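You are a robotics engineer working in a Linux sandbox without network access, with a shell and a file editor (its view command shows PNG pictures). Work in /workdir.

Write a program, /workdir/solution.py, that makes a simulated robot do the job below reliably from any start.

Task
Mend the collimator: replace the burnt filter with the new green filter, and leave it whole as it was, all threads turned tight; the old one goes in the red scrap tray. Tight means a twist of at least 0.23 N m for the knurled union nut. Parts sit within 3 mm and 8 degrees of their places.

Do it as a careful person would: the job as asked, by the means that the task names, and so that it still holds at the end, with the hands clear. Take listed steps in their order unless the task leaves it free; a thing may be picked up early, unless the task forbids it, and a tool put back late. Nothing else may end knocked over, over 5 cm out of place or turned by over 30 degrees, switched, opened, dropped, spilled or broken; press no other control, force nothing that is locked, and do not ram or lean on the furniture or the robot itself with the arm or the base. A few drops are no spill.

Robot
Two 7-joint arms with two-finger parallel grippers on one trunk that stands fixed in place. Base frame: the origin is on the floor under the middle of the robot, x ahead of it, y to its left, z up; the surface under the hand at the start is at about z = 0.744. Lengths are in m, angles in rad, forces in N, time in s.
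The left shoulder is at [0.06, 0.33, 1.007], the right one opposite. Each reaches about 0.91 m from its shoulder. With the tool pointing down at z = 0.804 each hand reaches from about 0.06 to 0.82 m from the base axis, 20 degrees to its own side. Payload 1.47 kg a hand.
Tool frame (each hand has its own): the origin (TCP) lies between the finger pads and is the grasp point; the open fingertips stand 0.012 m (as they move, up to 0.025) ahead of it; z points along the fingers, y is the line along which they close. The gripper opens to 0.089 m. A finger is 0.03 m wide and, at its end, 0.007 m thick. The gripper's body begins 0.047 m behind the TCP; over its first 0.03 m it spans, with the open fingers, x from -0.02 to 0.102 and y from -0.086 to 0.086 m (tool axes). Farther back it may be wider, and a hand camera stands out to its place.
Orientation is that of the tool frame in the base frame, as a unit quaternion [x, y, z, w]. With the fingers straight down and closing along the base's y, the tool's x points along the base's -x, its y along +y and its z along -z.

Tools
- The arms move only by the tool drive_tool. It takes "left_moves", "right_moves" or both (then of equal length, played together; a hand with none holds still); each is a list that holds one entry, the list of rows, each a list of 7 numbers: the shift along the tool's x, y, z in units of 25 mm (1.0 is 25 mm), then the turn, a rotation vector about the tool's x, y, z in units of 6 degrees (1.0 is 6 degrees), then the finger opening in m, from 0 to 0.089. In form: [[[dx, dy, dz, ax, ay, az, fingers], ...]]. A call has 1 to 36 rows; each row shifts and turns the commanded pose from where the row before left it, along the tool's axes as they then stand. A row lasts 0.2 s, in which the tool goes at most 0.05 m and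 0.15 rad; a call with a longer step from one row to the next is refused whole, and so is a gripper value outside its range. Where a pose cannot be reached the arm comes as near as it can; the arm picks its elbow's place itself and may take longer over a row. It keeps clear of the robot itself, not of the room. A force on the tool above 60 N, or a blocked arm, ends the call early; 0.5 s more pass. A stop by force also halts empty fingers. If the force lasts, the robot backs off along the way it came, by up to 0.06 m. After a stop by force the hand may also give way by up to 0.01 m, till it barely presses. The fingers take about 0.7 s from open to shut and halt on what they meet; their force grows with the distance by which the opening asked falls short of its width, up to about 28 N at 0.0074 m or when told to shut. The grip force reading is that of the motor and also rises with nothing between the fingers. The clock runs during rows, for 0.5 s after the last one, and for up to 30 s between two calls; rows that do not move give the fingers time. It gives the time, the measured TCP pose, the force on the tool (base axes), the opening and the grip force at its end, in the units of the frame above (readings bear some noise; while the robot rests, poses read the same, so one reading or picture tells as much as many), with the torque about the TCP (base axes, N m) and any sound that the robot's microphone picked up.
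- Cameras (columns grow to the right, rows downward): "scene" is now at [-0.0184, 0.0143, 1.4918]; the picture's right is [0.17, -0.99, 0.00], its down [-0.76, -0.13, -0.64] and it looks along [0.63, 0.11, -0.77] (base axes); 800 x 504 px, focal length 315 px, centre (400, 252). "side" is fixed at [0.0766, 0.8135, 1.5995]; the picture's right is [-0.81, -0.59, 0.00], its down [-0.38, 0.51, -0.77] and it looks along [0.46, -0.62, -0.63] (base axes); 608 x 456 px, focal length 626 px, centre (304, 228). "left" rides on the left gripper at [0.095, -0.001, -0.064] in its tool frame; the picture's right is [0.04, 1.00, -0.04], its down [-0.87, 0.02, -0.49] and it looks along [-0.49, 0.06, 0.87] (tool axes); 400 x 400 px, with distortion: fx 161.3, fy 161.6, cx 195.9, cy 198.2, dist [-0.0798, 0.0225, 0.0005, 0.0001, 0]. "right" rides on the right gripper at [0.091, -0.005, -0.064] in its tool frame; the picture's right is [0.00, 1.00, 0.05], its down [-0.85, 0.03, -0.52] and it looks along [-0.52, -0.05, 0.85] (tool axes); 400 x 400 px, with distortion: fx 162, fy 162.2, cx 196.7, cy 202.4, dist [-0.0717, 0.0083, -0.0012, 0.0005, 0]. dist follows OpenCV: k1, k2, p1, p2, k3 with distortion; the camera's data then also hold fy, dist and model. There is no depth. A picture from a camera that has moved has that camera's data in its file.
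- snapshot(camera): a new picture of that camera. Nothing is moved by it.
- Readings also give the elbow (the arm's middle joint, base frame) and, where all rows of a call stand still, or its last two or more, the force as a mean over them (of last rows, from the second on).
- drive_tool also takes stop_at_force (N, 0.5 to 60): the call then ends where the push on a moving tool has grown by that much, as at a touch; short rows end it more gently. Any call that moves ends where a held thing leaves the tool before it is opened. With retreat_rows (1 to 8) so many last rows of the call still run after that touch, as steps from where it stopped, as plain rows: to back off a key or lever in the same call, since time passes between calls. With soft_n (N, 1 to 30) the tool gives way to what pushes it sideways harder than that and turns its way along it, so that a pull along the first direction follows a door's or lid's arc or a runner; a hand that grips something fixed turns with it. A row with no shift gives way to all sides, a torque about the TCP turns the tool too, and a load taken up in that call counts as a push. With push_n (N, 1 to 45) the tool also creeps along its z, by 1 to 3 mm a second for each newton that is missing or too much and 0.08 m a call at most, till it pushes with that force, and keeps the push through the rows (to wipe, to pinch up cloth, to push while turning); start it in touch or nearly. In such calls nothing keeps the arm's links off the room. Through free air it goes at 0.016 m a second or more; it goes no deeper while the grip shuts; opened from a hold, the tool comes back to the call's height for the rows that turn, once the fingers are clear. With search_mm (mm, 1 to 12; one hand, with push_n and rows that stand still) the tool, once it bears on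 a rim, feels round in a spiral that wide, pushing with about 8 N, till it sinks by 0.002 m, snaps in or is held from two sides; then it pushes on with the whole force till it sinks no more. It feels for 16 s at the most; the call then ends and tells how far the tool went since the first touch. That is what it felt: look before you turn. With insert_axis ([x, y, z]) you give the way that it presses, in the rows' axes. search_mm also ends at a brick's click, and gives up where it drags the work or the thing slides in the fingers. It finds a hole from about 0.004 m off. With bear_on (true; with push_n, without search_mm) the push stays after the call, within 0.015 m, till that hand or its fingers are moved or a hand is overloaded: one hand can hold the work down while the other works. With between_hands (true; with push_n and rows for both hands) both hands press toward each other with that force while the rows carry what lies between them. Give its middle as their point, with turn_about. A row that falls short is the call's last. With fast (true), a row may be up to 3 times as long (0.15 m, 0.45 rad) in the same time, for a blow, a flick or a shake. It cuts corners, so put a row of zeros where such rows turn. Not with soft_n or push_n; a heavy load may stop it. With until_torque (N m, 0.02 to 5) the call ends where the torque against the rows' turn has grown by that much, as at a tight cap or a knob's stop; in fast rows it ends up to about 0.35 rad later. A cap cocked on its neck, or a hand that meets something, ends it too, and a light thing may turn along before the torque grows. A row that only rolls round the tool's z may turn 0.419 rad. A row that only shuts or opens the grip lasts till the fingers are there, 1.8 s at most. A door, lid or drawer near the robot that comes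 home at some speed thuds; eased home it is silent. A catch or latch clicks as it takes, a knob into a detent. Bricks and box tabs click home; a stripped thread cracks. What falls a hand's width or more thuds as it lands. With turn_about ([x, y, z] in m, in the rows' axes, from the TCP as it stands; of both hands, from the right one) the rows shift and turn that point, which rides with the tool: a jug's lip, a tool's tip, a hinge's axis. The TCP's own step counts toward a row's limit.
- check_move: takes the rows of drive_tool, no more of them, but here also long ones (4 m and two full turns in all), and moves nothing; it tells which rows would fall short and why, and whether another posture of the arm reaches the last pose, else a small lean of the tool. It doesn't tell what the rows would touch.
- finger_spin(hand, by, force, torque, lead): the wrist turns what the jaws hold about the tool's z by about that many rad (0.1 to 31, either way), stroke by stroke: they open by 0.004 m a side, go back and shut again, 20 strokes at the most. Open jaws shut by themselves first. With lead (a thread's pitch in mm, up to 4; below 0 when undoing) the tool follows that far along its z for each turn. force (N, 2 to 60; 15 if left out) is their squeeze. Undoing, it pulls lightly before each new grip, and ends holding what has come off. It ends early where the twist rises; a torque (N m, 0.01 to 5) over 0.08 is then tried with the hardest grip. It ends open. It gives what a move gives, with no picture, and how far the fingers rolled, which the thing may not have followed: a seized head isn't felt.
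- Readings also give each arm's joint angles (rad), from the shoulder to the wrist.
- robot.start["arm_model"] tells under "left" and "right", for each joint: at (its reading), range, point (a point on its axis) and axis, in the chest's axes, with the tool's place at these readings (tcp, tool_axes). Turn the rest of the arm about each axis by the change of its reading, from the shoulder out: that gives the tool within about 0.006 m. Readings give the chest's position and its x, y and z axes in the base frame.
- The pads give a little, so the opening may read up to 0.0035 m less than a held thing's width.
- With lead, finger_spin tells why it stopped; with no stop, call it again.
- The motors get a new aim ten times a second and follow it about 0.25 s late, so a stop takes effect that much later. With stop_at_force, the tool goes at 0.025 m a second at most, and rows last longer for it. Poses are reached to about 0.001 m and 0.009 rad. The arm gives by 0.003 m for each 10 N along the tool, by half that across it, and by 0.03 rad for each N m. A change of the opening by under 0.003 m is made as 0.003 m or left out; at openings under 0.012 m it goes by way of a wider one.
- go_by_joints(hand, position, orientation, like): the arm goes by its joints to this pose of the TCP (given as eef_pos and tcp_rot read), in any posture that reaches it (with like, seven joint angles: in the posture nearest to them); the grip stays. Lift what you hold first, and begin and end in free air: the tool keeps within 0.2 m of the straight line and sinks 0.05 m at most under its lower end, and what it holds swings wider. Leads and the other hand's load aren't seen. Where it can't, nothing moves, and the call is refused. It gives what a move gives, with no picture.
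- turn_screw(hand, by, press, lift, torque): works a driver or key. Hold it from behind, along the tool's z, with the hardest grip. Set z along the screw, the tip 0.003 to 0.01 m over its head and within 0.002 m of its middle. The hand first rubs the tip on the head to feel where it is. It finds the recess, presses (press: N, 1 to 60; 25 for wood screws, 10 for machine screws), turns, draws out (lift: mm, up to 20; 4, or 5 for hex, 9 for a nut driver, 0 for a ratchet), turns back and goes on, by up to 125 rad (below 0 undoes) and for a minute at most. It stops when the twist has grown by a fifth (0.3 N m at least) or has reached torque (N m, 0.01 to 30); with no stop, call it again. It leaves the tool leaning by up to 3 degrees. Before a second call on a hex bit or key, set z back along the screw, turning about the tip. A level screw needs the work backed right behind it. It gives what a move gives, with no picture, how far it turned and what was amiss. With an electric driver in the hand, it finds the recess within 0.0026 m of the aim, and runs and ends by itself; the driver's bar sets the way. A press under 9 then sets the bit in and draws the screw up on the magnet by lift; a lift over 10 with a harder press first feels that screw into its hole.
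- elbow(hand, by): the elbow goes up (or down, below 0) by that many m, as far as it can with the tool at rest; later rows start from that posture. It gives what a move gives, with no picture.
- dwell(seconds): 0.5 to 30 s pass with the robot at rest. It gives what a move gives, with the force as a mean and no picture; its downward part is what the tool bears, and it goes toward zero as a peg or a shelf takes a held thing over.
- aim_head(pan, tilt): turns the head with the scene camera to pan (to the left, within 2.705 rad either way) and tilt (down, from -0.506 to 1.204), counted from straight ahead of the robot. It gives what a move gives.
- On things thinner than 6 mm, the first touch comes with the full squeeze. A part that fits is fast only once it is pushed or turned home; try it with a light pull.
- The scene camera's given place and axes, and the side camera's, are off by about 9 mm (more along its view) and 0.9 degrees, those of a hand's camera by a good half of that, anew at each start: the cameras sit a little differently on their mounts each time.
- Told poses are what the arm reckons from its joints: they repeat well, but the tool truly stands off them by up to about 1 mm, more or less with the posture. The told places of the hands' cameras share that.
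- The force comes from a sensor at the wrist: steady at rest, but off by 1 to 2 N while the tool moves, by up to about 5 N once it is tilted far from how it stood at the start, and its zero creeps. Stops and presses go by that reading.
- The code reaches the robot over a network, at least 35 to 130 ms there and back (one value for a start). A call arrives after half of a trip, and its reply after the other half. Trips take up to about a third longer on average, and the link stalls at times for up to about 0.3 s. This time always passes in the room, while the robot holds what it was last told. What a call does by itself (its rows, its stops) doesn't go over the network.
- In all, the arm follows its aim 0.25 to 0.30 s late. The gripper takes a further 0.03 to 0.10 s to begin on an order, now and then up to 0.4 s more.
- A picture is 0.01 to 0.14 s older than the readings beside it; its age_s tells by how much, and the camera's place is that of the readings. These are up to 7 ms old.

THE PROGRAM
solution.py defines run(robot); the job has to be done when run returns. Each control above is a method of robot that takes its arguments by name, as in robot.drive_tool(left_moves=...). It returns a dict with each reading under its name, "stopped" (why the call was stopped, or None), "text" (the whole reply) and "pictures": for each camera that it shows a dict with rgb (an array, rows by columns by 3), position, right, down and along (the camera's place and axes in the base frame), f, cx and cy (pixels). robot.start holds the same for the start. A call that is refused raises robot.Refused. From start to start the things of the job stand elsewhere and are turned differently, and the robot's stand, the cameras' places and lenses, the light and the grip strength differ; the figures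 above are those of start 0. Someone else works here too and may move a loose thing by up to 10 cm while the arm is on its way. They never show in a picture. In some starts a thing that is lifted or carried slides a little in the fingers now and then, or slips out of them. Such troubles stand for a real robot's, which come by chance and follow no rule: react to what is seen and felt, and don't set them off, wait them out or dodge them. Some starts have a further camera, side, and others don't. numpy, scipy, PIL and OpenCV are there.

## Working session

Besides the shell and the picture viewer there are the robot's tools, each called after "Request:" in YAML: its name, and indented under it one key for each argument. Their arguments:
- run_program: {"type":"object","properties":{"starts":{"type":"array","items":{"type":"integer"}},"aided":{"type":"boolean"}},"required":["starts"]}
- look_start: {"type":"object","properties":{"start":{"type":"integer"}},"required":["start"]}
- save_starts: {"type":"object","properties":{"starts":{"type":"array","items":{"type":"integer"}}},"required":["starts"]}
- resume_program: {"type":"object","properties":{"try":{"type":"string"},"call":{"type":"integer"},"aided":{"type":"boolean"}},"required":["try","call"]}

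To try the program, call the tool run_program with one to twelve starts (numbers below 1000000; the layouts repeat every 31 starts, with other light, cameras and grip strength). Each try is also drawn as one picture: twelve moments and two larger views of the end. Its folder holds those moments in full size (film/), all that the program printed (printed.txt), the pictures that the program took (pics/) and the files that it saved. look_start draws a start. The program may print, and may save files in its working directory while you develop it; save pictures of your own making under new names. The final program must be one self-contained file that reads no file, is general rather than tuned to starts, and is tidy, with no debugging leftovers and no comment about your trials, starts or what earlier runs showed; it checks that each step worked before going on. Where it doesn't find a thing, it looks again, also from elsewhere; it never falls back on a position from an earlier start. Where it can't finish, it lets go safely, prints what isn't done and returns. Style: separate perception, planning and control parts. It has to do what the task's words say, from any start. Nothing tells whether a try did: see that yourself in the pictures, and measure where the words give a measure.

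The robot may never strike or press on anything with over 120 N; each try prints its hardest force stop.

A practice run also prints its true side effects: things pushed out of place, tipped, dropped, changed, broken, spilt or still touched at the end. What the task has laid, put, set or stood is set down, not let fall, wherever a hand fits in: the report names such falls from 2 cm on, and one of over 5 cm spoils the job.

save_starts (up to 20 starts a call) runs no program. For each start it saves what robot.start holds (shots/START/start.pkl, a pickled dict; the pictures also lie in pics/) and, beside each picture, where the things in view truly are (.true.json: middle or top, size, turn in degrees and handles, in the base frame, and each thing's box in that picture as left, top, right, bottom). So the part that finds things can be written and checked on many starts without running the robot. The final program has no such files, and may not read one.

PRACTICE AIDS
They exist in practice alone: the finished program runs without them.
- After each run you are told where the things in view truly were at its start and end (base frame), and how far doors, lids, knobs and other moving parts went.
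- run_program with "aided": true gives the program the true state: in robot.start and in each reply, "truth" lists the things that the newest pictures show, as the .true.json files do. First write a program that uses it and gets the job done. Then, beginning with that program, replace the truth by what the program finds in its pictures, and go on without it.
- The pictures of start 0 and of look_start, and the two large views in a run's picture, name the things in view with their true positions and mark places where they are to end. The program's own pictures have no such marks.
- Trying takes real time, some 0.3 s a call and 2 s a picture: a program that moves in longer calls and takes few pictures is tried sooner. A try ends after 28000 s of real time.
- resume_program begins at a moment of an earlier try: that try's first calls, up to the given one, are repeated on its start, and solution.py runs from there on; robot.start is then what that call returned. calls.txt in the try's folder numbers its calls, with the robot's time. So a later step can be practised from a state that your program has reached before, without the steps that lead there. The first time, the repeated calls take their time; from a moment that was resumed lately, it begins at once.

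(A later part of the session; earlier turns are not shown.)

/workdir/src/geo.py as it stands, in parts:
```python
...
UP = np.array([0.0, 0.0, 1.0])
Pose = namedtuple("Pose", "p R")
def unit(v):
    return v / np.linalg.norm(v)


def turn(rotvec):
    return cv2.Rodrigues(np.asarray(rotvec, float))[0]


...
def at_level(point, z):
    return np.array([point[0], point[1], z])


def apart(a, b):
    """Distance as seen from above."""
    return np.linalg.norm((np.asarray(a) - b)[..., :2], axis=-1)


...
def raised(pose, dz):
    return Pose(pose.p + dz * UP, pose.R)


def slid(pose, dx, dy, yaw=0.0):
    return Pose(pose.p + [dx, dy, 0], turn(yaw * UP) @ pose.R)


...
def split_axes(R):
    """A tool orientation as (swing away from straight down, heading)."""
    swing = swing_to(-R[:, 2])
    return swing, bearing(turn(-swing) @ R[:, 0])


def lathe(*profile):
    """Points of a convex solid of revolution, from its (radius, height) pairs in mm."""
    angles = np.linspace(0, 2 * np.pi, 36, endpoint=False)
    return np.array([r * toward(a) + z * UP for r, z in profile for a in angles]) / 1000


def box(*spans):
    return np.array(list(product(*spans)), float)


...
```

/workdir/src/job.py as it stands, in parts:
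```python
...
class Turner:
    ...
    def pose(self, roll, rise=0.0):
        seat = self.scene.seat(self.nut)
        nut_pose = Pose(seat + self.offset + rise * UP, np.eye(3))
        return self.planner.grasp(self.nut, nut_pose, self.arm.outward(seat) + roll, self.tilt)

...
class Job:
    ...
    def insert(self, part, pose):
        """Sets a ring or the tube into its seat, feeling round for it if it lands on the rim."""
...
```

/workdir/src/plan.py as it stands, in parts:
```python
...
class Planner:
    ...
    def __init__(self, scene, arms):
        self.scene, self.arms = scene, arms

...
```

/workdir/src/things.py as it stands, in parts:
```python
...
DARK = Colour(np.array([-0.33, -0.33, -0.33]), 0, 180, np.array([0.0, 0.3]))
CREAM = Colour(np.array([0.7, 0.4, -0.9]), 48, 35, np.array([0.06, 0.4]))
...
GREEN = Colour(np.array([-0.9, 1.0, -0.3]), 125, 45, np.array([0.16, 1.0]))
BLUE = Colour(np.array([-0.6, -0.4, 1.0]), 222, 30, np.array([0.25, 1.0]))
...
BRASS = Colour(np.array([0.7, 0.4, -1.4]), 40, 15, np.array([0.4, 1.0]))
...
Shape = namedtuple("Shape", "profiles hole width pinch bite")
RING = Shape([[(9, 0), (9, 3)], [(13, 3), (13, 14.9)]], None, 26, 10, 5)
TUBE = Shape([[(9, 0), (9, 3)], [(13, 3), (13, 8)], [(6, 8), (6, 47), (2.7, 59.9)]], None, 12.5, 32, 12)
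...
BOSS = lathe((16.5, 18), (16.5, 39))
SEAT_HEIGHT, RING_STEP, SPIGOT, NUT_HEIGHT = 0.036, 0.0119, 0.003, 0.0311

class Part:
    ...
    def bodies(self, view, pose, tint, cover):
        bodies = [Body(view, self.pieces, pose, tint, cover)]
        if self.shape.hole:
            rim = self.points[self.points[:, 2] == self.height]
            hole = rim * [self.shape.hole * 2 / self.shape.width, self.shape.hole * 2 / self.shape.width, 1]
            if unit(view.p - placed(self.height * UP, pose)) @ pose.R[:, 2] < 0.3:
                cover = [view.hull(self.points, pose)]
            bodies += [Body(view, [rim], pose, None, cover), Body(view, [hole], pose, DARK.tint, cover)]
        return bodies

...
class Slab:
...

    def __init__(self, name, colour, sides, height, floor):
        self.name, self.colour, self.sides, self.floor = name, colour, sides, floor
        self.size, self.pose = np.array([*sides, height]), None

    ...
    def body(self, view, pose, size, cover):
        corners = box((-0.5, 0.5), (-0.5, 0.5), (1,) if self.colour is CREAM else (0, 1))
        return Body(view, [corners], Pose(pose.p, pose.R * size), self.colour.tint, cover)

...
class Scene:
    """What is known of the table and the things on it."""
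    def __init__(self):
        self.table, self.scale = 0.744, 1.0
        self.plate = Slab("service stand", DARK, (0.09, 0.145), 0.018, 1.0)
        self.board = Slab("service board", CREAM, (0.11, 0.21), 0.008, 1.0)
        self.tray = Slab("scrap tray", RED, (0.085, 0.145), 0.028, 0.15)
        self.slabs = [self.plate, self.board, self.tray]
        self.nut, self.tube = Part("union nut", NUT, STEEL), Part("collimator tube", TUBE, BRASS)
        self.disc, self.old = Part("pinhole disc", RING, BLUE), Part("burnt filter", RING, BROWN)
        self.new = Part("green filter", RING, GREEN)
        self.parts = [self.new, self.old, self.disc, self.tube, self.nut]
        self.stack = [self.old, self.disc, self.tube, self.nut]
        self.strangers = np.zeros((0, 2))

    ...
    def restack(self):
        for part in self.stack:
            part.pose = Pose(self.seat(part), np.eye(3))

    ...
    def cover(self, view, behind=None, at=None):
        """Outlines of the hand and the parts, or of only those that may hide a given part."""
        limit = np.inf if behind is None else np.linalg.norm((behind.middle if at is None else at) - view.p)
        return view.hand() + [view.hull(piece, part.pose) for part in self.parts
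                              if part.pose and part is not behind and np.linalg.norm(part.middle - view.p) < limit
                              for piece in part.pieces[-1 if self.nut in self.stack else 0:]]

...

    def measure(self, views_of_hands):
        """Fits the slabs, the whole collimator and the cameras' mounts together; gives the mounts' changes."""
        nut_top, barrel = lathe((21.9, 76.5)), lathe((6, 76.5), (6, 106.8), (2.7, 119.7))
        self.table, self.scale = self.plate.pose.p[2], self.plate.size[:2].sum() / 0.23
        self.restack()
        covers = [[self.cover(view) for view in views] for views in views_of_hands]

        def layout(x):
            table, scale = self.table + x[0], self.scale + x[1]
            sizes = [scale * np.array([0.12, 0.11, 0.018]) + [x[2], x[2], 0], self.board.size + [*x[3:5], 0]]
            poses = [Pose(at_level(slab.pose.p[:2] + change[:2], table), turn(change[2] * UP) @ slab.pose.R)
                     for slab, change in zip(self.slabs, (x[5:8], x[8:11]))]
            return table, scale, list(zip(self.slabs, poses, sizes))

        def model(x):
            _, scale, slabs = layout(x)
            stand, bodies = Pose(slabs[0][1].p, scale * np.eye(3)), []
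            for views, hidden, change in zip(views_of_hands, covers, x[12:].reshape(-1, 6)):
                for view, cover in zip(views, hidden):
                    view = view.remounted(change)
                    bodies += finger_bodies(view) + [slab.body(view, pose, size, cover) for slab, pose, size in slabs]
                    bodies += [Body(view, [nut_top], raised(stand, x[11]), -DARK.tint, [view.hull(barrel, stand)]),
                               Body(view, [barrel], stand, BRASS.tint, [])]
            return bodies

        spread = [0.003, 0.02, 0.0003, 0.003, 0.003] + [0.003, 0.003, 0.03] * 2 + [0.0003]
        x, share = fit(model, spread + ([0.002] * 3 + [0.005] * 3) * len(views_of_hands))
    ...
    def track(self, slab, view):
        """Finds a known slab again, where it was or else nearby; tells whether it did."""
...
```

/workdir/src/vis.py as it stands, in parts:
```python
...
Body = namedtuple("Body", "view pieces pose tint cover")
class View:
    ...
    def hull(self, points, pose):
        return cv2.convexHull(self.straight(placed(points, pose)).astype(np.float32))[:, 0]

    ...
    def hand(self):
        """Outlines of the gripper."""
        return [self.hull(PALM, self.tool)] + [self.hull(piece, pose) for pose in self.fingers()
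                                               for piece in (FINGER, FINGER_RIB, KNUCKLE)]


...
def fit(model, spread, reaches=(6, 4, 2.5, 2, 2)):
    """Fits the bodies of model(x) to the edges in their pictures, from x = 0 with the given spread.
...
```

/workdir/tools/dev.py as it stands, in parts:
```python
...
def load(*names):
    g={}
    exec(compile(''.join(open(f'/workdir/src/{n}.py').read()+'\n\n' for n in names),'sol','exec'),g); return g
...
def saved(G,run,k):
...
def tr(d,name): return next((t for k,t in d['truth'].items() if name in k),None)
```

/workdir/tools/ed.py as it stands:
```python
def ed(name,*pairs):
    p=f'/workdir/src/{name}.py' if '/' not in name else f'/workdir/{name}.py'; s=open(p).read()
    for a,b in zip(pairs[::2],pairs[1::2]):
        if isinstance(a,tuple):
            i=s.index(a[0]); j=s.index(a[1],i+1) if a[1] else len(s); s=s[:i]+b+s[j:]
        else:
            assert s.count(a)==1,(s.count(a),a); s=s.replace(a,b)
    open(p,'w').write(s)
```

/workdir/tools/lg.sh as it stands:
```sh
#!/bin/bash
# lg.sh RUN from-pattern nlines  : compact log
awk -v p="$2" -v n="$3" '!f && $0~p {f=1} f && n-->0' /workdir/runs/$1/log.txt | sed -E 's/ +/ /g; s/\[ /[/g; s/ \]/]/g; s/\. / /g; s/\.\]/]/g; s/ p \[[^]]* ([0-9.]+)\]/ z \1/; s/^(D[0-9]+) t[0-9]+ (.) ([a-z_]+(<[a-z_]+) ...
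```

```bash
cd /workdir && cat > tools/dims.py <<'E'
import sys; sys.path.insert(0,'/workdir/tools')
from dev import *
G=load('geo','vis','things'); globals().update(G)
L=[saved(G,None,f) for r in sys.argv[1:] for f in sorted(glob.glob(f'/workdir/runs/{r}/v*.pkl'))[5:]]
def joint(name,items,make,x0,spread,tint,free=(.002,.002)):
    items=items[::max(1,len(items)//24)]; n=len(x0); k=len(free)
    def model(x): return [Body(v,make(*(np.array(x0)+x[:n])),slid(P,*x[n+k*i:n+k*i+k]),tint,C) for i,(v,P,C) in enumerate(items)]
    # dims move the body points, so go by coordinate search on the per-view fits
    def score(q):
        pcs=make(*q); return np.mean([fit(lambda x:[Body(v,pcs,slid(P,*x),tint,C)],free,(4,2,2))[1] for v,P,C in items])
    q=np.array(x0,float)
    for it in range(2):
        for j in range(n):
            d=np.linspace(-1,1,7)*spread[j]; s=np.array([score(q+e*np.eye(n)[j]) for e in d]); w=np.maximum(s-(s.max()+s.min())/2,0); q[j]+=(w@d)/max(w.sum(),1e-9)
    print(name,len(items),q,'score %.2f'%score(q),flush=True)
def foot(d,n):
    t=tr(d,n); return t and Pose(np.array([*t['centre'][:2],t['foot_top_z'][0]]),turn(np.radians(t['yaw'])*UP))
def items(n,cond,behind=None):
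    return [(v,Pose(foot(d,n).p,foot(d,n).R*S.scale),S.cover(v,behind and getattr(S,behind))) for d,v,S in L if foot(d,n) and tr(d,n)['tilt']<2 and np.linalg.norm(foot(d,n).p-v.tool.p)<.19 and apart(foot(d,n).p,v.tool.p)<.05 and cond(d,S)]
joint('plate',items('stand',lambda d,S:1),lambda a,h,b:[box((-.06-a/1e3,.06+a/1e3),(-.055-a/1e3,.055+a/1e3),(b/1e3,h/1e3))],[0,17,3],[1,3,3],DARK.tint,(.002,.002,.02))
joint('boss',items('stand',lambda d,S:not S.stack),lambda r:[lathe((r,39))],[16],[2],-DARK.tint)
joint('recess',items('stand',lambda d,S:not S.stack),lambda r:[lathe((r,39))],[9.5],[2],DARK.tint)
joint('green',items('green f',lambda d,S:S.new not in S.stack,'new'),lambda r,a:[lathe((r,a),(r,14.9))],[13,3],[1.2,2],GREEN.tint)
joint('blue',items('blue pin',lambda d,S:S.tube not in S.stack,'disc'),lambda r,a:[lathe((r,a),(r,14.9))],[13,3],[1.2,2],BLUE.tint)
joint('tube',items('tube',lambda d,S:S.nut not in S.stack,'tube'),lambda R,f,r,h,t:[lathe((R,3),(R,f)),lathe((r,f),(r,h),(t,59.9))],[13,8,6,47,2.7],[1.2,3,1.2,5,1.2],BRASS.tint)
joint('nuttop',items('nut',lambda d,S:1,'nut'),lambda r:[lathe((r,45.4))],[21.7],[1.2],None)
joint('nut',items('nut',lambda d,S:S.nut not in S.stack,'nut'),lambda r,a:[lathe((r,a),(r,45.4))],[21.9,0],[1.2,3],None)
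joint('hole',items('nut',lambda d,S:S.nut not in S.stack,'nut'),lambda r:[lathe((r,45.4))],[7],[1.5],DARK.tint)
E
time python3 tools/dims.py 011_start1 011_start7 011_start27
```

```text
plate 25 [-0.23 16.97  2.18] score 0.92
boss 15 [15.91] score 0.88
recess 15 [10.63] score 0.38
green 36 [12.57  3.24] score 0.97
blue 35 [12.69  3.36] score 0.92
tube 27 [12.74 10.75  6.03 45.04  2.66] score 0.96
nuttop 28 [21.25] score 0.80
nut 11 [21.66  1.3 ] score 0.81
hole 11 [7.09] score 0.95
real	0m23.979s
user	0m23.254s
sys	0m0.476s
```

```bash
cd /workdir && for r in 1 27; do grep -n '^> move\|^< touch\|insert<\|^!\|False\|^< do_up\| insert n' runs/011_start$r/log.txt | grep -v 'S track' | sed -E 's/ +/ /g; s/p \[.*F \[/F [/' | cut -c1-200; done; tools/lg.sh 011_start1 '> do_up' 70 | grep -v '^V\|S track\|jaws<rel\|take_hold' | sed 's/er \[[^]]*\] //' | tail -19 | cut -c1-130
```

```text
32:> move union nut / service board
92: S follow union nut False share 0.26 moved [0. 0. 0.] err [ 1.6 -0.2 6.6] lean 0/0
97:< touch_down 7.38
102:> move collimator tube / service board
121:< touch_down 0.29
129:> move pinhole disc / service board
149:< touch_down -0.44
154:> move burnt filter / scrap tray
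165: S follow burnt filter False share 0.44 moved [0. 0. 0.] err [-2.7 -0.1 -1.7] lean 0/0
174:< touch_down 0.21
179:> move green filter / service stand
199:< touch_down 1.55
200:D139 t242 r insert n5 F [ 0.1 -0.8 0.6] Tz 0.05 w 25.7 stopped in row 5 (right hand): it sank and bears again, or is held fro 
206:> move pinhole disc / service stand
226:< touch_down -0.19
232:> move collimator tube / service stand
251:< touch_down -0.33
257:> move union nut / service stand
277:< touch_down 0.69
309:< do_up 6.00
31:> move union nut / service board
140: S follow union nut False share 0.27 moved [0. 0. 0.] err [ 0.2 0.6 10.7] lean 0/0
145:< touch_down 12.22
150:> move collimator tube / service board
169:< touch_down -0.52
177:> move pinhole disc / service board
196:< touch_down -0.23
201:> move burnt filter / scrap tray
222:< touch_down -0.13
227:> move green filter / service stand
231: S follow green filter False share 0.00 moved [0. 0. 0.] err [ 13.1 -58.3 -2.2] lean 0/0
265:< touch_down 1.63
266:D194 t320 l insert n5 F [-1.7 -1.7 4.9] Tz -0.02 w 25.9 
273:> move pinhole disc / service stand
293:< touch_down 0.46
299:> move collimator tube / service stand
318:< touch_down -0.12
324:> move union nut / service stand
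343:< touch_down 1.04
425:< do_up 6.48
D189 l stroke<do_up n10 z 811.5 e [1.2 -2 -0.2] roll -2.20 F [5.1 -3.7 -4.1] Tz 0.02 w 43.6 
D194 l jaws<grip n1 z 811.7 e [0.8 -0.2 0.9] roll 2.69 F [0 -0.2 0.2] Tz -0.02 w 43.6 
D195 l stroke<do_up n14 z 811.1 e [-1.3 0.9 0.8] roll 1.08 F [-6.5 3.8 2.5] Tz 0.03 w 43.6 
D196 l stroke<do_up n14 z 810.8 e [0.9 2.3 0.7] roll -0.55 F [-3.9 5.2 1.3] Tz 0.00 w 43.6 
D197 l stroke<do_up n14 z 810.4 e [2.4 0.5 0.8] roll -2.19 F [4.8 -0.5 0] Tz 0.00 w 43.6 
D201 l jaws<grip n1 z 811.2 e [0.7 0.3 2] roll 2.70 F [0.3 -0.2 0] Tz -0.01 w 43.9 
D202 l stroke<do_up n14 z 811.1 e [0.4 0.4 2.3] roll 1.09 F [-1.1 2 0.7] Tz 0.01 w 43.9 
D203 l stroke<do_up n14 z 810.6 e [0.7 0.5 2.3] roll -0.55 F [-2 2.7 0.8] Tz 0.01 w 43.9 
D204 l stroke<do_up n14 z 809.8 e [1.1 0.1 2.1] roll -2.19 F [2.9 -1.8 0.1] Tz 0.02 w 43.9 
D208 l jaws<grip n1 z 811 e [0.6 0 3.5] roll 2.69 F [0 -0.5 0.2] Tz 0.00 w 42.9 
D209 l stroke<do_up n14 z 810.6 e [0.3 0.1 3.5] roll 1.09 F [0 -0.7 0.2] Tz 0.02 w 42.9 
D210 l stroke<do_up n14 z 810 e [0.8 0.5 3.6] roll -0.53 F [-1.2 2.1 0.3] Tz 0.02 w 42.9 
D211 l stroke<do_up n14 z 809.9 e [0.9 0.3 4.1] roll -0.88 F [-0.4 1.1 0] Tz -0.07 w 42.9 stopped in row 4 (left hand): the torque
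D212 l tighten<do_up n2 z 809.8 e [1.1 0.1 4] roll -0.98 F [0 1.3 4.9] Tz 0.15 w 42.9 
D213 l tighten<do_up n2 z 809.8 e [1.5 0 3] roll -1.09 F [0.2 -0.2 4] Tz 0.75 w 43.2 
< do_up 6.00
D215 l go<screw_on n2 z 896.2 e [-0.1 -0.7 -0.6] roll -1.16 F [0 -0.6 0.1] Tz 0.00 w 61.7 
D216 l go<rest n16 z 1099.3 e [-1.2 -1.3 -0.7] roll -1.54 F [-0.1 -0.5 0.2] Tz 0.00 w 88.4 
END real 603
```

```bash
cd /workdir && tools/lg.sh 011_start1 'D197' 17 130| grep -v '^V'; tools/lg.sh 011_start27 '> undo' 24 130| grep -v '^V';  tools/lg.sh 011_start27 '> do_up' 200 130| grep -v '^V' | tail -14; sed -n '199,201p' runs/011_start1/calls.txt | cut -c1-260
```

```text
D197 l stroke<do_up n14 z 810.4 e [2.4 0.5 0.8] er [2 -6 4] roll -2.19 F [4.8 -0.5 0] Tz 0.00 w 43.6 
D198 l jaws<release n1 z 810.4 e [2.4 0.4 0.8] er [2 -6 4] roll -2.19 F [0.3 -0.6 -0.1] Tz 0.00 w 58.1 
D199 l take_hold<do_up n13 z 811.4 e [0.2 -0.2 2.2] er [-1 -2 1] roll 2.70 F [0 -0.3 -0.1] Tz 0.00 w 58.1 
 S track stand True share 0.94 moved [-0.1 0.1 0] err [0 -1.5 -1.3] yaw -86.0
D201 l jaws<grip n1 z 811.2 e [0.7 0.3 2] er [-1 -2 1] roll 2.70 F [0.3 -0.2 0] Tz -0.01 w 43.9 
D202 l stroke<do_up n14 z 811.1 e [0.4 0.4 2.3] er [0 0 -4] roll 1.09 F [-1.1 2 0.7] Tz 0.01 w 43.9 
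D203 l stroke<do_up n14 z 810.6 e [0.7 0.5 2.3] er [1 1 -2] roll -0.55 F [-2 2.7 0.8] Tz 0.01 w 43.9 
D204 l stroke<do_up n14 z 809.8 e [1.1 0.1 2.1] er [2 -4 6] roll -2.19 F [2.9 -1.8 0.1] Tz 0.02 w 43.9 
D205 l jaws<release n1 z 810.8 e [0.3 0 3.1] er [2 -4 6] roll -2.19 F [0 -0.6 0] Tz 0.00 w 58.4 
D206 l take_hold<do_up n13 z 811 e [0.7 -0.2 3.5] er [-4 0 5] roll 2.69 F [-0.1 -0.3 0] Tz 0.00 w 58.4 
 S track stand True share 0.94 moved [-0.2 0.1 0] err [-0.2 -1.5 -1.3] yaw -86.0
D208 l jaws<grip n1 z 811 e [0.6 0 3.5] er [-4 0 5] roll 2.69 F [0 -0.5 0.2] Tz 0.00 w 42.9 
D209 l stroke<do_up n14 z 810.6 e [0.3 0.1 3.5] er [1 4 8] roll 1.09 F [0 -0.7 0.2] Tz 0.02 w 42.9 
D210 l stroke<do_up n14 z 810 e [0.8 0.5 3.6] er [4 -1 4] roll -0.53 F [-1.2 2.1 0.3] Tz 0.02 w 42.9 
D211 l stroke<do_up n14 z 809.9 e [0.9 0.3 4.1] er [0 -4 1369] roll -0.88 F [-0.4 1.1 0] Tz -0.07 w 42.9 stopped in row 4 (left ha
> undo 
D30 l jaws<release n1 z 808.7 e [0.7 -0.7 0.3] er [4 2 4] roll 0.47 tilt 0.17 F [-0.1 -0.6 0.2] Tz 0.02 w 58.9 
D31 l take_hold<undo n7 z 809.9 e [1.4 -0.1 1.2] er [2 -5 2] roll -1.12 tilt 0.17 F [0 -0.5 0.2] Tz 0.00 w 58.9 
 S track stand True share 0.98 moved [0.4 -0.7 0] err [0.2 0.1 -1.8] yaw -65.0
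D33 l jaws<grip n1 z 809 e [0.6 -0.4 0.3] er [2 -2 5] roll -1.12 tilt 0.17 F [-0.1 -0.5 0.1] Tz -0.01 w 44.0 
D34 l stroke<undo n9 z 809.1 e [0.2 -0.5 0.2] er [2 1 0] roll -0.01 tilt 0.17 F [1.6 -3.2 0.2] Tz -0.02 w 44.0 
D35 l stroke<undo n9 z 809.7 e [0 -0.5 0] er [4 4 5] roll 1.11 tilt 0.17 F [1.4 -2 0.3] Tz -0.03 w 44.0 
D36 l feel<lifts_off n6 z 809.7 e [-0.4 -0.2 -7] er [4 4 5] roll 1.11 tilt 0.17 F [-0.4 -1 0.1] Tz -0.01 w 44.0 stopped in row 5 (
D37 l lifts_off<undo n1 z 809.7 e [-0.4 -0.3 0] er [2 4 3] roll 1.11 tilt 0.17 F [-3.7 0.3 0.4] Tz 0.00 w 44.0 
D38 l jaws<release n1 z 809.7 e [0.5 -0.3 0] er [3 -5 5] roll 1.11 tilt 0.18 F [-0.2 -0.4 0.1] Tz 0.00 w 57.5 
D39 l take_hold<undo n9 z 810.5 e [0.9 -0.1 0.3] er [2 -3 -4] roll -1.12 tilt 0.17 F [-0.1 -0.2 0] Tz 0.01 w 57.5 
 S track stand True share 0.97 moved [0.5 0.7 0] err [0.3 0.5 -1.8] yaw -65.0
D41 l jaws<grip n1 z 810 e [0.1 -0.1 -0.2] er [-1 0 -1] roll -1.11 tilt 0.17 F [-3.8 1 1.2] Tz -0.04 w 44.3 
D42 l stroke<undo n9 z 810.3 e [0.8 -0.1 -0.4] er [0 1 -1] roll -0.00 tilt 0.17 F [-1 1.1 0.5] Tz 0.01 w 44.3 
D43 l stroke<undo n9 z 810.5 e [0.9 0.1 -1] er [2 -1 3] roll 1.11 tilt 0.17 F [-0.1 2.5 0.1] Tz -0.02 w 44.3 
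D44 l feel<lifts_off n6 z 810.5 e [0.9 0.1 -8] er [2 -1 3] roll 1.11 tilt 0.17 F [-0.9 2.9 0.1] Tz 0.01 w 44.3 stopped in row 5 (l
D45 l lifts_off<undo n1 z 810.5 e [0.8 0.1 -1] er [2 -1 3] roll 1.11 tilt 0.17 F [3.3 1.2 -2.3] Tz 0.01 w 44.3 
D46 l jaws<release n1 z 810.7 e [0.9 0 -0.8] er [2 -1 2] roll 1.11 tilt 0.17 F [-0.3 -0.1 0.1] Tz -0.01 w 57.5 
D47 l take_hold<undo n9 z 813.3 e [0.2 -1.1 1.2] er [1 1 2] roll -1.10 tilt 0.17 F [0.2 0 0] Tz 0.00 w 57.5 
 S track stand True share 0.97 moved [0.5 -0.4 0] err [0.3 -0.6 -1.8] yaw -65.0
D49 l jaws<grip n1 z 813.2 e [0.4 -1.1 1.1] er [0 -1 5] roll -1.10 tilt 0.17 F [3.8 -2 0] Tz -0.01 w 44.3 
 S track stand True share 0.98 moved [-1.2 -2.1 0] err [-0.8 0.3 -1.8] yaw -68.0
D304 l take_hold<do_up n1 z 810.4 e [-2.3 -5.9 4.9] er [-5 0 19] roll 1.17 tilt 0.17 F [-0.3 -0.2 0.3] Tz -0.03 w 57.5 
D305 l jaws<grip n1 z 810.4 e [-2.4 -5.6 4.9] er [-2 -1 19] roll 1.17 tilt 0.17 F [-0.1 -0.2 0.1] Tz -0.02 w 44.3 
D306 l stroke<do_up n9 z 810.7 e [-2.8 -6.8 5.5] er [-2 4 881] roll 0.94 tilt 0.17 F [-1 0.4 0.2] Tz -0.18 w 44.3 stopped in row 3
D307 l tighten<do_up n2 z 810.4 e [-1.5 -4.7 5.3] er [-2 -1 14] roll 0.83 tilt 0.17 F [-4.8 -2.1 6] Tz 0.19 w 44.3 
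D308 l tighten<do_up n2 z 810.4 e [-1.1 -4.3 4.3] er [-3 -1 9] roll 0.77 tilt 0.17 F [-3.5 -3 4.8] Tz 0.20 w 44.3 
D309 l tighten<do_up n2 z 810.2 e [-0.6 -4.1 3.2] er [-2 0 16] roll 0.72 tilt 0.17 F [-4.1 -1.8 4.5] Tz 0.24 w 44.3 
D310 l tighten<do_up n2 z 810.2 e [-0.3 -3.7 2.3] er [-3 -2 14] roll 0.65 tilt 0.17 F [0 -3.4 2.8] Tz 0.23 w 44.3 
D311 l tighten<do_up n2 z 810.2 e [0.4 -2 1.8] er [-3 -1 20] roll 0.60 tilt 0.17 F [-0.5 -2.2 3.1] Tz 0.38 w 44.3 
D312 l jaws<release n1 z 808.2 e [0.5 0 -0.2] er [5 -1 2] roll 0.58 tilt 0.17 F [-0.4 -0.2 0.2] Tz -0.02 w 61.6 
< do_up 6.48
D313 l go<screw_on n2 z 898.6 e [0.6 -0.3 0.2] er [3 -3 2] roll 0.57 tilt 0.17 F [-0.5 -0.2 0.5] Tz -0.02 w 61.6 
D314 l go<rest n16 z 1100.2 e [-1.1 -2.9 0.2] er [-4 0 7] roll -0.98 F [-0.4 -0.2 0.1] Tz -0.03 w 88.8 
END real 858
199 341.6 s drive_tool
200 341.7 s snapshot
201 343.2 s drive_tool
```

```bash
cd /workdir/tools && python3 - <<'E'
from ed import ed
ed('things',('RING = Shape','SEAT_HEIGHT'),'''RING = Shape([[(9, 0), (9, 3.3)], [(12.65, 3.3), (12.65, 14.9)]], None, 26, 10, 5)
TUBE = Shape([[(9, 0), (9, 3)], [(12.75, 3), (12.75, 10.5)], [(6, 10.5), (6, 45), (2.7, 59.9)]], None, 12.5, 32, 12)
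NUT = Shape([[(21.2, 0), (21.7, 1.5), (21.7, 44), (21.25, 45.4)]], 7.1, 43.6, 39, 11)
BOSS, BOSS_RIM = lathe((17.5, 18), (15.9, 39)), lathe((15.9, 39))
NUT_RIM, BARREL = lathe((21.25, 76.5)), lathe((6, 80), (6, 104.8), (2.7, 119.7))
''',
('            rim = self.points','            if unit(view.p'),'''            rim = self.points[self.points[:, 2] == self.height]
            hole = rim * np.append([self.shape.hole / self.shape.profiles[0][-1][0]] * 2, 1)
''',
'''    def __init__(self, name, colour, sides, height, floor):
        self.name, self.colour, self.sides, self.floor = name, colour, sides, floor
''','''    def __init__(self, name, colour, sides, height, wall, floor):
        self.name, self.colour, self.sides, self.floor = name, colour, sides, floor
        self.corners = box((-0.5, 0.5), (-0.5, 0.5), wall)
''',
'''        corners = box((-0.5, 0.5), (-0.5, 0.5), (1,) if self.colour is CREAM else (0, 1))
        return Body(view, [corners]''','''        return Body(view, [self.corners]''',
'0.018, 1.0)','0.018, wall=(0.13, 0.945), floor=1)','0.008, 1.0)','0.008, wall=(1,), floor=1)','0.028, 0.15)','0.028, wall=(0.15, 1), floor=0.15)',
'''        nut_top, barrel = lathe((21.9, 76.5)), lathe((6, 76.5), (6, 106.8), (2.7, 119.7))
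''','',
'[0.12, 0.11, 0.018]','[0.1195, 0.1095, 0.018]',
'''[Body(view, [nut_top], raised(stand, x[11]), -DARK.tint, [view.hull(barrel, stand)]),
                               Body(view, [barrel], stand, BRASS.tint, [])]''','''self.crown(view, stand, x[11], [])''',
'''    def measure(''','''    def crown(self, view, stand, nut_rise, cover):
        """Bodies of what is topmost on the stand."""
        if self.nut in self.stack:
            return [Body(view, [NUT_RIM], raised(stand, nut_rise), None, cover + [view.hull(BARREL, stand)]),
                    Body(view, [BARREL], stand, BRASS.tint, cover)]
        if self.stack:
            top = self.stack[-1]
            return top.bodies(view, Pose(at_level(stand.p, top.pose.p[2]), np.eye(3)), top.colour.tint, cover)
        return [Body(view, [BOSS_RIM], stand, -DARK.tint, cover)]

    def measure(''',
'''                self.restack()
                return True
        return False
''','''                self.restack()
                if slab is self.plate and apart(view.tool.p, slab.pose.p) < 0.06:
                    self.centre_stand(view)
                return True
        return False

    def centre_stand(self, view):
        """Sets the stand's place by what is topmost on it, if enough of that is seen."""
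        cover = view.hand() + [view.hull(part.points, part.pose) for part in self.parts if part not in self.stack]
        stand = Pose(self.plate.pose.p, self.scale * np.eye(3))
        x, share = fit(lambda x: self.crown(view, slid(stand, *x[:2]), x[2], cover), [0.0007, 0.0007, 0.003])
        if share > 0.65:
            self.plate.pose = slid(self.plate.pose, *x[:2])
            self.restack()
''')
E
cat > t_track.py <<'E'
import sys; sys.path.insert(0,'/workdir/tools')
from dev import *
from collections import defaultdict
G=load('geo','vis','things'); globals().update(G); R=defaultdict(list); cs=Scene.centre_stand
for r in sys.argv[1:]:
  for f in sorted(glob.glob(f'/workdir/runs/{r}/v*.pkl')):
    d,v,S=saved(G,None,f); t=tr(d,'stand')
    if not t or not S.new.pose or 'survey' in d['who'] or apart(v.tool.p,t['centre'])>.05 or d['who'].startswith(('lift','insert')): continue
    c=np.array([*t['centre'][:2],t['foot_top_z'][0]])
    if '011' in r: S.table=c[2]; S.plate.pose=Pose(at_level(S.plate.pose.p,c[2]),S.plate.pose.R); S.plate.size=S.plate.size-[.0005,.0005,0]; S.restack()
    H=turn(split_axes(v.tool.R)[1]*UP)
    Scene.centre_stand=lambda *a:None; ok=S.track(S.plate,v); e1=(S.plate.pose.p-c)@H*1e3; cs(S,v); e2=(S.plate.pose.p-c)@H*1e3
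    R[d['who'].split('<')[0],S.stack[-1].name if S.stack else '-'].append([ok,np.any(e1!=e2),*e1[:2],*e2[:2]])
for k,a in sorted(R.items()):
    a=np.array(a); print('%-34s'%' '.join(k),'%3d'%len(a),'ok',a[:,:2].mean(0),'plate',a[:,2:4].mean(0),a[:,2:4].std(0),'crown',a[:,4:].mean(0),a[:,4:].std(0),'max %.1f'%np.hypot(*a[:,4:].T).max())
E
python3 t_track.py '011_*'
```

```text
bring_over -                        10 ok [1. 1.] plate [-1.64 -0.55] [0.78 0.36] crown [-1.11 -0.24] [0.39 0.35] max 1.7
bring_over collimator tube           2 ok [1. 1.] plate [0.   0.67] [0.11 0.32] crown [-0.4   0.62] [0.12 0.45] max 1.2
bring_over green filter              2 ok [1. 1.] plate [-0.28 -0.13] [0.14 0.18] crown [-0.87  0.18] [0.05 0.02] max 0.9
bring_over pinhole disc              2 ok [1. 1.] plate [0.37 0.55] [0.06 0.26] crown [0.19 0.58] [0.   0.29] max 0.9
overlook pinhole disc                3 ok [1. 1.] plate [-0.81 -0.4 ] [0.44 0.82] crown [-1.17 -0.56] [0.38 0.8 ] max 2.3
reach_round burnt filter             3 ok [1. 1.] plate [-0.99  0.82] [0.37 0.51] crown [-1.08  0.49] [0.35 0.36] max 1.5
reach_round collimator tube          3 ok [1. 1.] plate [-0.78  0.16] [0.77 0.54] crown [-1.24 -0.47] [0.39 0.51] max 1.8
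reach_round pinhole disc             3 ok [1. 1.] plate [-1.15 -0.09] [0.64 0.45] crown [-0.85 -0.18] [0.3  0.38] max 1.4
reach_round union nut               12 ok [1. 1.] plate [-1.02  0.54] [0.27 0.64] crown [1.61 0.18] [1.66 0.38] max 3.0
sight burnt filter                   3 ok [1. 1.] plate [-1.35  0.58] [0.39 0.29] crown [-0.86  0.68] [0.28 0.39] max 1.4
sight collimator tube                3 ok [1. 1.] plate [-0.38 -0.13] [0.67 0.46] crown [-1.14 -0.62] [0.54 0.63] max 1.9
sight pinhole disc                   3 ok [1. 1.] plate [-0.78 -0.01] [0.82 0.54] crown [-0.95 -0.09] [0.33 0.47] max 1.6
sight union nut                     12 ok [1. 1.] plate [-0.29  0.41] [0.45 0.47] crown [0.6  0.24] [0.44 0.37] max 2.0
take_hold union nut                 53 ok [1.   0.96] plate [-1.13  0.51] [1.47 0.63] crown [0.58 0.09] [2.04 0.41] max 3.6
```

```bash
cd /workdir && cat src/geo.py && cat src/ctl.py
```

```text
"""Mends the collimator: takes it apart, scraps the burnt filter, fits the green one and tightens the nut."""

from collections import namedtuple
from itertools import product

import cv2
import numpy as np
from scipy.ndimage import gaussian_filter1d
from scipy.spatial.transform import Rotation

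# ======================================================================================================================
# Geometry
# ======================================================================================================================

UP = np.array([0.0, 0.0, 1.0])
Pose = namedtuple("Pose", "p R")


def unit(v):
    return v / np.linalg.norm(v)


def turn(rotvec):
    return cv2.Rodrigues(np.asarray(rotvec, float))[0]


def rotvec_of(R):
    return Rotation.from_matrix(R).as_rotvec()


def wrap(angle):
    return (angle + np.pi) % (2 * np.pi) - np.pi


def bearing(v):
    return np.arctan2(v[1], v[0])


def toward(angle):
    return np.array([np.cos(angle), np.sin(angle), 0.0])


def at_level(point, z):
    return np.array([point[0], point[1], z])


def apart(a, b):
    """Distance as seen from above."""
    return np.linalg.norm((np.asarray(a) - b)[..., :2], axis=-1)


def placed(points, pose):
    return np.asarray(points) @ pose.R.T + pose.p


def raised(pose, dz):
    return Pose(pose.p + dz * UP, pose.R)


def slid(pose, dx, dy, yaw=0.0):
    return Pose(pose.p + [dx, dy, 0], turn(yaw * UP) @ pose.R)


def chained(frame, pose):
    return Pose(placed(pose.p, frame), frame.R @ pose.R)


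def relative(frame, pose):
    return Pose((pose.p - frame.p) @ frame.R, frame.R.T @ pose.R)


def swing_to(axis):
    """Rotation vector of the shortest turn that takes UP to the axis."""
    return toward(bearing(axis) + np.pi / 2) * np.arctan2(np.hypot(*axis[:2]), axis[2])


def lean_of(pose):
    return np.linalg.norm(swing_to(pose.R[:, 2]))


def tool_axes(heading, tilt=0.0):
    """Tool pointing down, its camera toward the heading, its fingers tilted that way."""
    return turn(heading * UP) @ turn([0.0, -tilt, 0.0]) @ np.diag([1.0, -1.0, -1.0])


def split_axes(R):
    """A tool orientation as (swing away from straight down, heading)."""
    swing = swing_to(-R[:, 2])
    return swing, bearing(turn(-swing) @ R[:, 0])


def lathe(*profile):
    """Points of a convex solid of revolution, from its (radius, height) pairs in mm."""
    angles = np.linspace(0, 2 * np.pi, 36, endpoint=False)
    return np.array([r * toward(a) + z * UP for r, z in profile for a in angles]) / 1000


def box(*spans):
    return np.array(list(product(*spans)), float)


def tip_ahead(opening):
    """How far the fingertips stand ahead of the TCP."""
    return np.sqrt(0.055 ** 2 - (opening / 2 - 0.009) ** 2) - 0.030
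# ======================================================================================================================
# Control: one arm
# ======================================================================================================================

WIDE_OPEN = 0.089


class Mishap(Exception):
    """A step went wrong and may be tried again."""


class Unfinished(Exception):
    """The job can't be completed."""


class Arm:
    """Moves one arm, and keeps its commanded pose, its readings and what it holds."""

    def __init__(self, robot, side):
        self.robot, self.side, self.reply = robot, side, robot.start
        model = robot.start["arm_model"][side]
        self.shoulder = np.array(robot.start["chest position"]) + model["point"][0]
        self.sense = np.sign(self.shoulder[1])
        self.aim, self.opening = self.pose, WIDE_OPEN
        self.mount = np.zeros(6)
        self.load = self.held = None

    def reading(self, name):
        return np.array(self.reply[f"{self.side}_{name}"], float)

    @property
    def pose(self):
        return Pose(self.reading("eef_pos"), Rotation.from_quat(self.reading("tcp_rot")).as_matrix())

    @property
    def roll(self):
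        return self.sense * self.reading("joint angles")[6]

    @property
    def wrench(self):
        """Force and torque in the tool's axes."""
        return np.array([self.reading("wrist_force"), self.reading("wrist_torque")]) @ self.pose.R

    def outward(self, point):
        return bearing(point - self.shoulder)

    def look(self):
        picture = dict(self.robot.snapshot(camera=self.side)["pictures"][self.side])
        return View(picture, self.pose, float(self.reading("grip_width")), self.mount)

    def drive(self, poses, **options):
        """Plays the poses as rows; gives why it was stopped, if it was."""
        for first in range(0, len(poses), 36):
            path = [self.aim] + poses[first:first + 36]
            steps = [relative(before, after) for before, after in zip(path, path[1:])]
            rows = np.array([[*step.p / 0.025, *np.degrees(rotvec_of(step.R)) / 6, self.opening] for step in steps])
            self.reply = self.robot.drive_tool(**{f"{self.side}_moves": [rows.tolist()]}, **options)
            self.aim = path[-1]
            if self.load:
                self.load.pose = chained(self.pose, self.held)
            if self.reply["stopped"] or "push_n" in options:
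                self.aim = Pose(self.pose.p, path[-1].R) if "stop_at_force" in options else self.pose
                return self.reply["stopped"]
        return None

    def go(self, *corners):
        """Moves through free air by way of the corners, gently if something is held."""
        for _ in range(3):
            poses, start = [], self.aim
            for corner in corners:
                leg = between(self, start, corner, *((0.025, 0.14) if self.load else (0.045, 0.3)))
                poses += [within_reach(self, pose) for pose in leg + leg[-1:]]
                start = corner
            stopped = self.drive(poses[:-2] + [corners[-1]], fast=not self.load)
            self.check_load()
            if stopped:
                raise Mishap(f"the {self.side} arm was stopped: {stopped}")
            miss = relative(self.aim, self.pose)
            if np.linalg.norm(miss.p) < 0.004 and np.linalg.norm(rotvec_of(miss.R)) < 0.03:
                self.aim = chained(self.aim, Pose(0.3 * miss.p, turn(0.3 * rotvec_of(miss.R))))
                return
            self.aim, corners = self.pose, corners[-1:]
        raise Mishap(f"the {self.side} arm doesn't get to its pose")

    def feel(self, goal, force, step=0.005):
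        """Moves straight to a pose or till it is resisted; tells whether it was."""
        stopped = self.drive(between(self, self.aim, goal, step, 0.05), stop_at_force=force)
        self.check_load()
        return bool(stopped)

    def touch_down(self, goal, force):
        """Lowers the tool till it bears on something, at or a little below the goal; gives its height over the goal."""
        before = np.inf
        for _ in range(4):
            met = self.feel(raised(goal, -0.005), force, step=0.001)
            high = self.pose.p[2] - goal.p[2]
            if not met or high < 0.0007 or before - high < 0.0005:
                break
            before = high
        return high

    def jaws(self, opening):
        self.opening = opening
        self.drive([self.aim])

    def holds(self, part):
        return -0.0045 < self.reading("grip_width") - part.width < 0.003

    def grip(self, part):
        self.jaws(0.0)
        if not self.holds(part):
            self.drive([self.aim] * 2)
        if not self.holds(part):
            raise Mishap(f"the jaws missed the {part.name}")

    def take(self, part):
        self.load, self.held = part, relative(self.pose, part.pose)

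    def release(self, room=JAW_ROOM):
        self.load = None
        self.jaws(min(WIDE_OPEN, float(self.reading("grip_width")) + room))

    def check_load(self):
        if self.load and not self.holds(self.load):
            part, self.load = self.load, None
            raise Mishap(f"the {part.name} slipped out")
```

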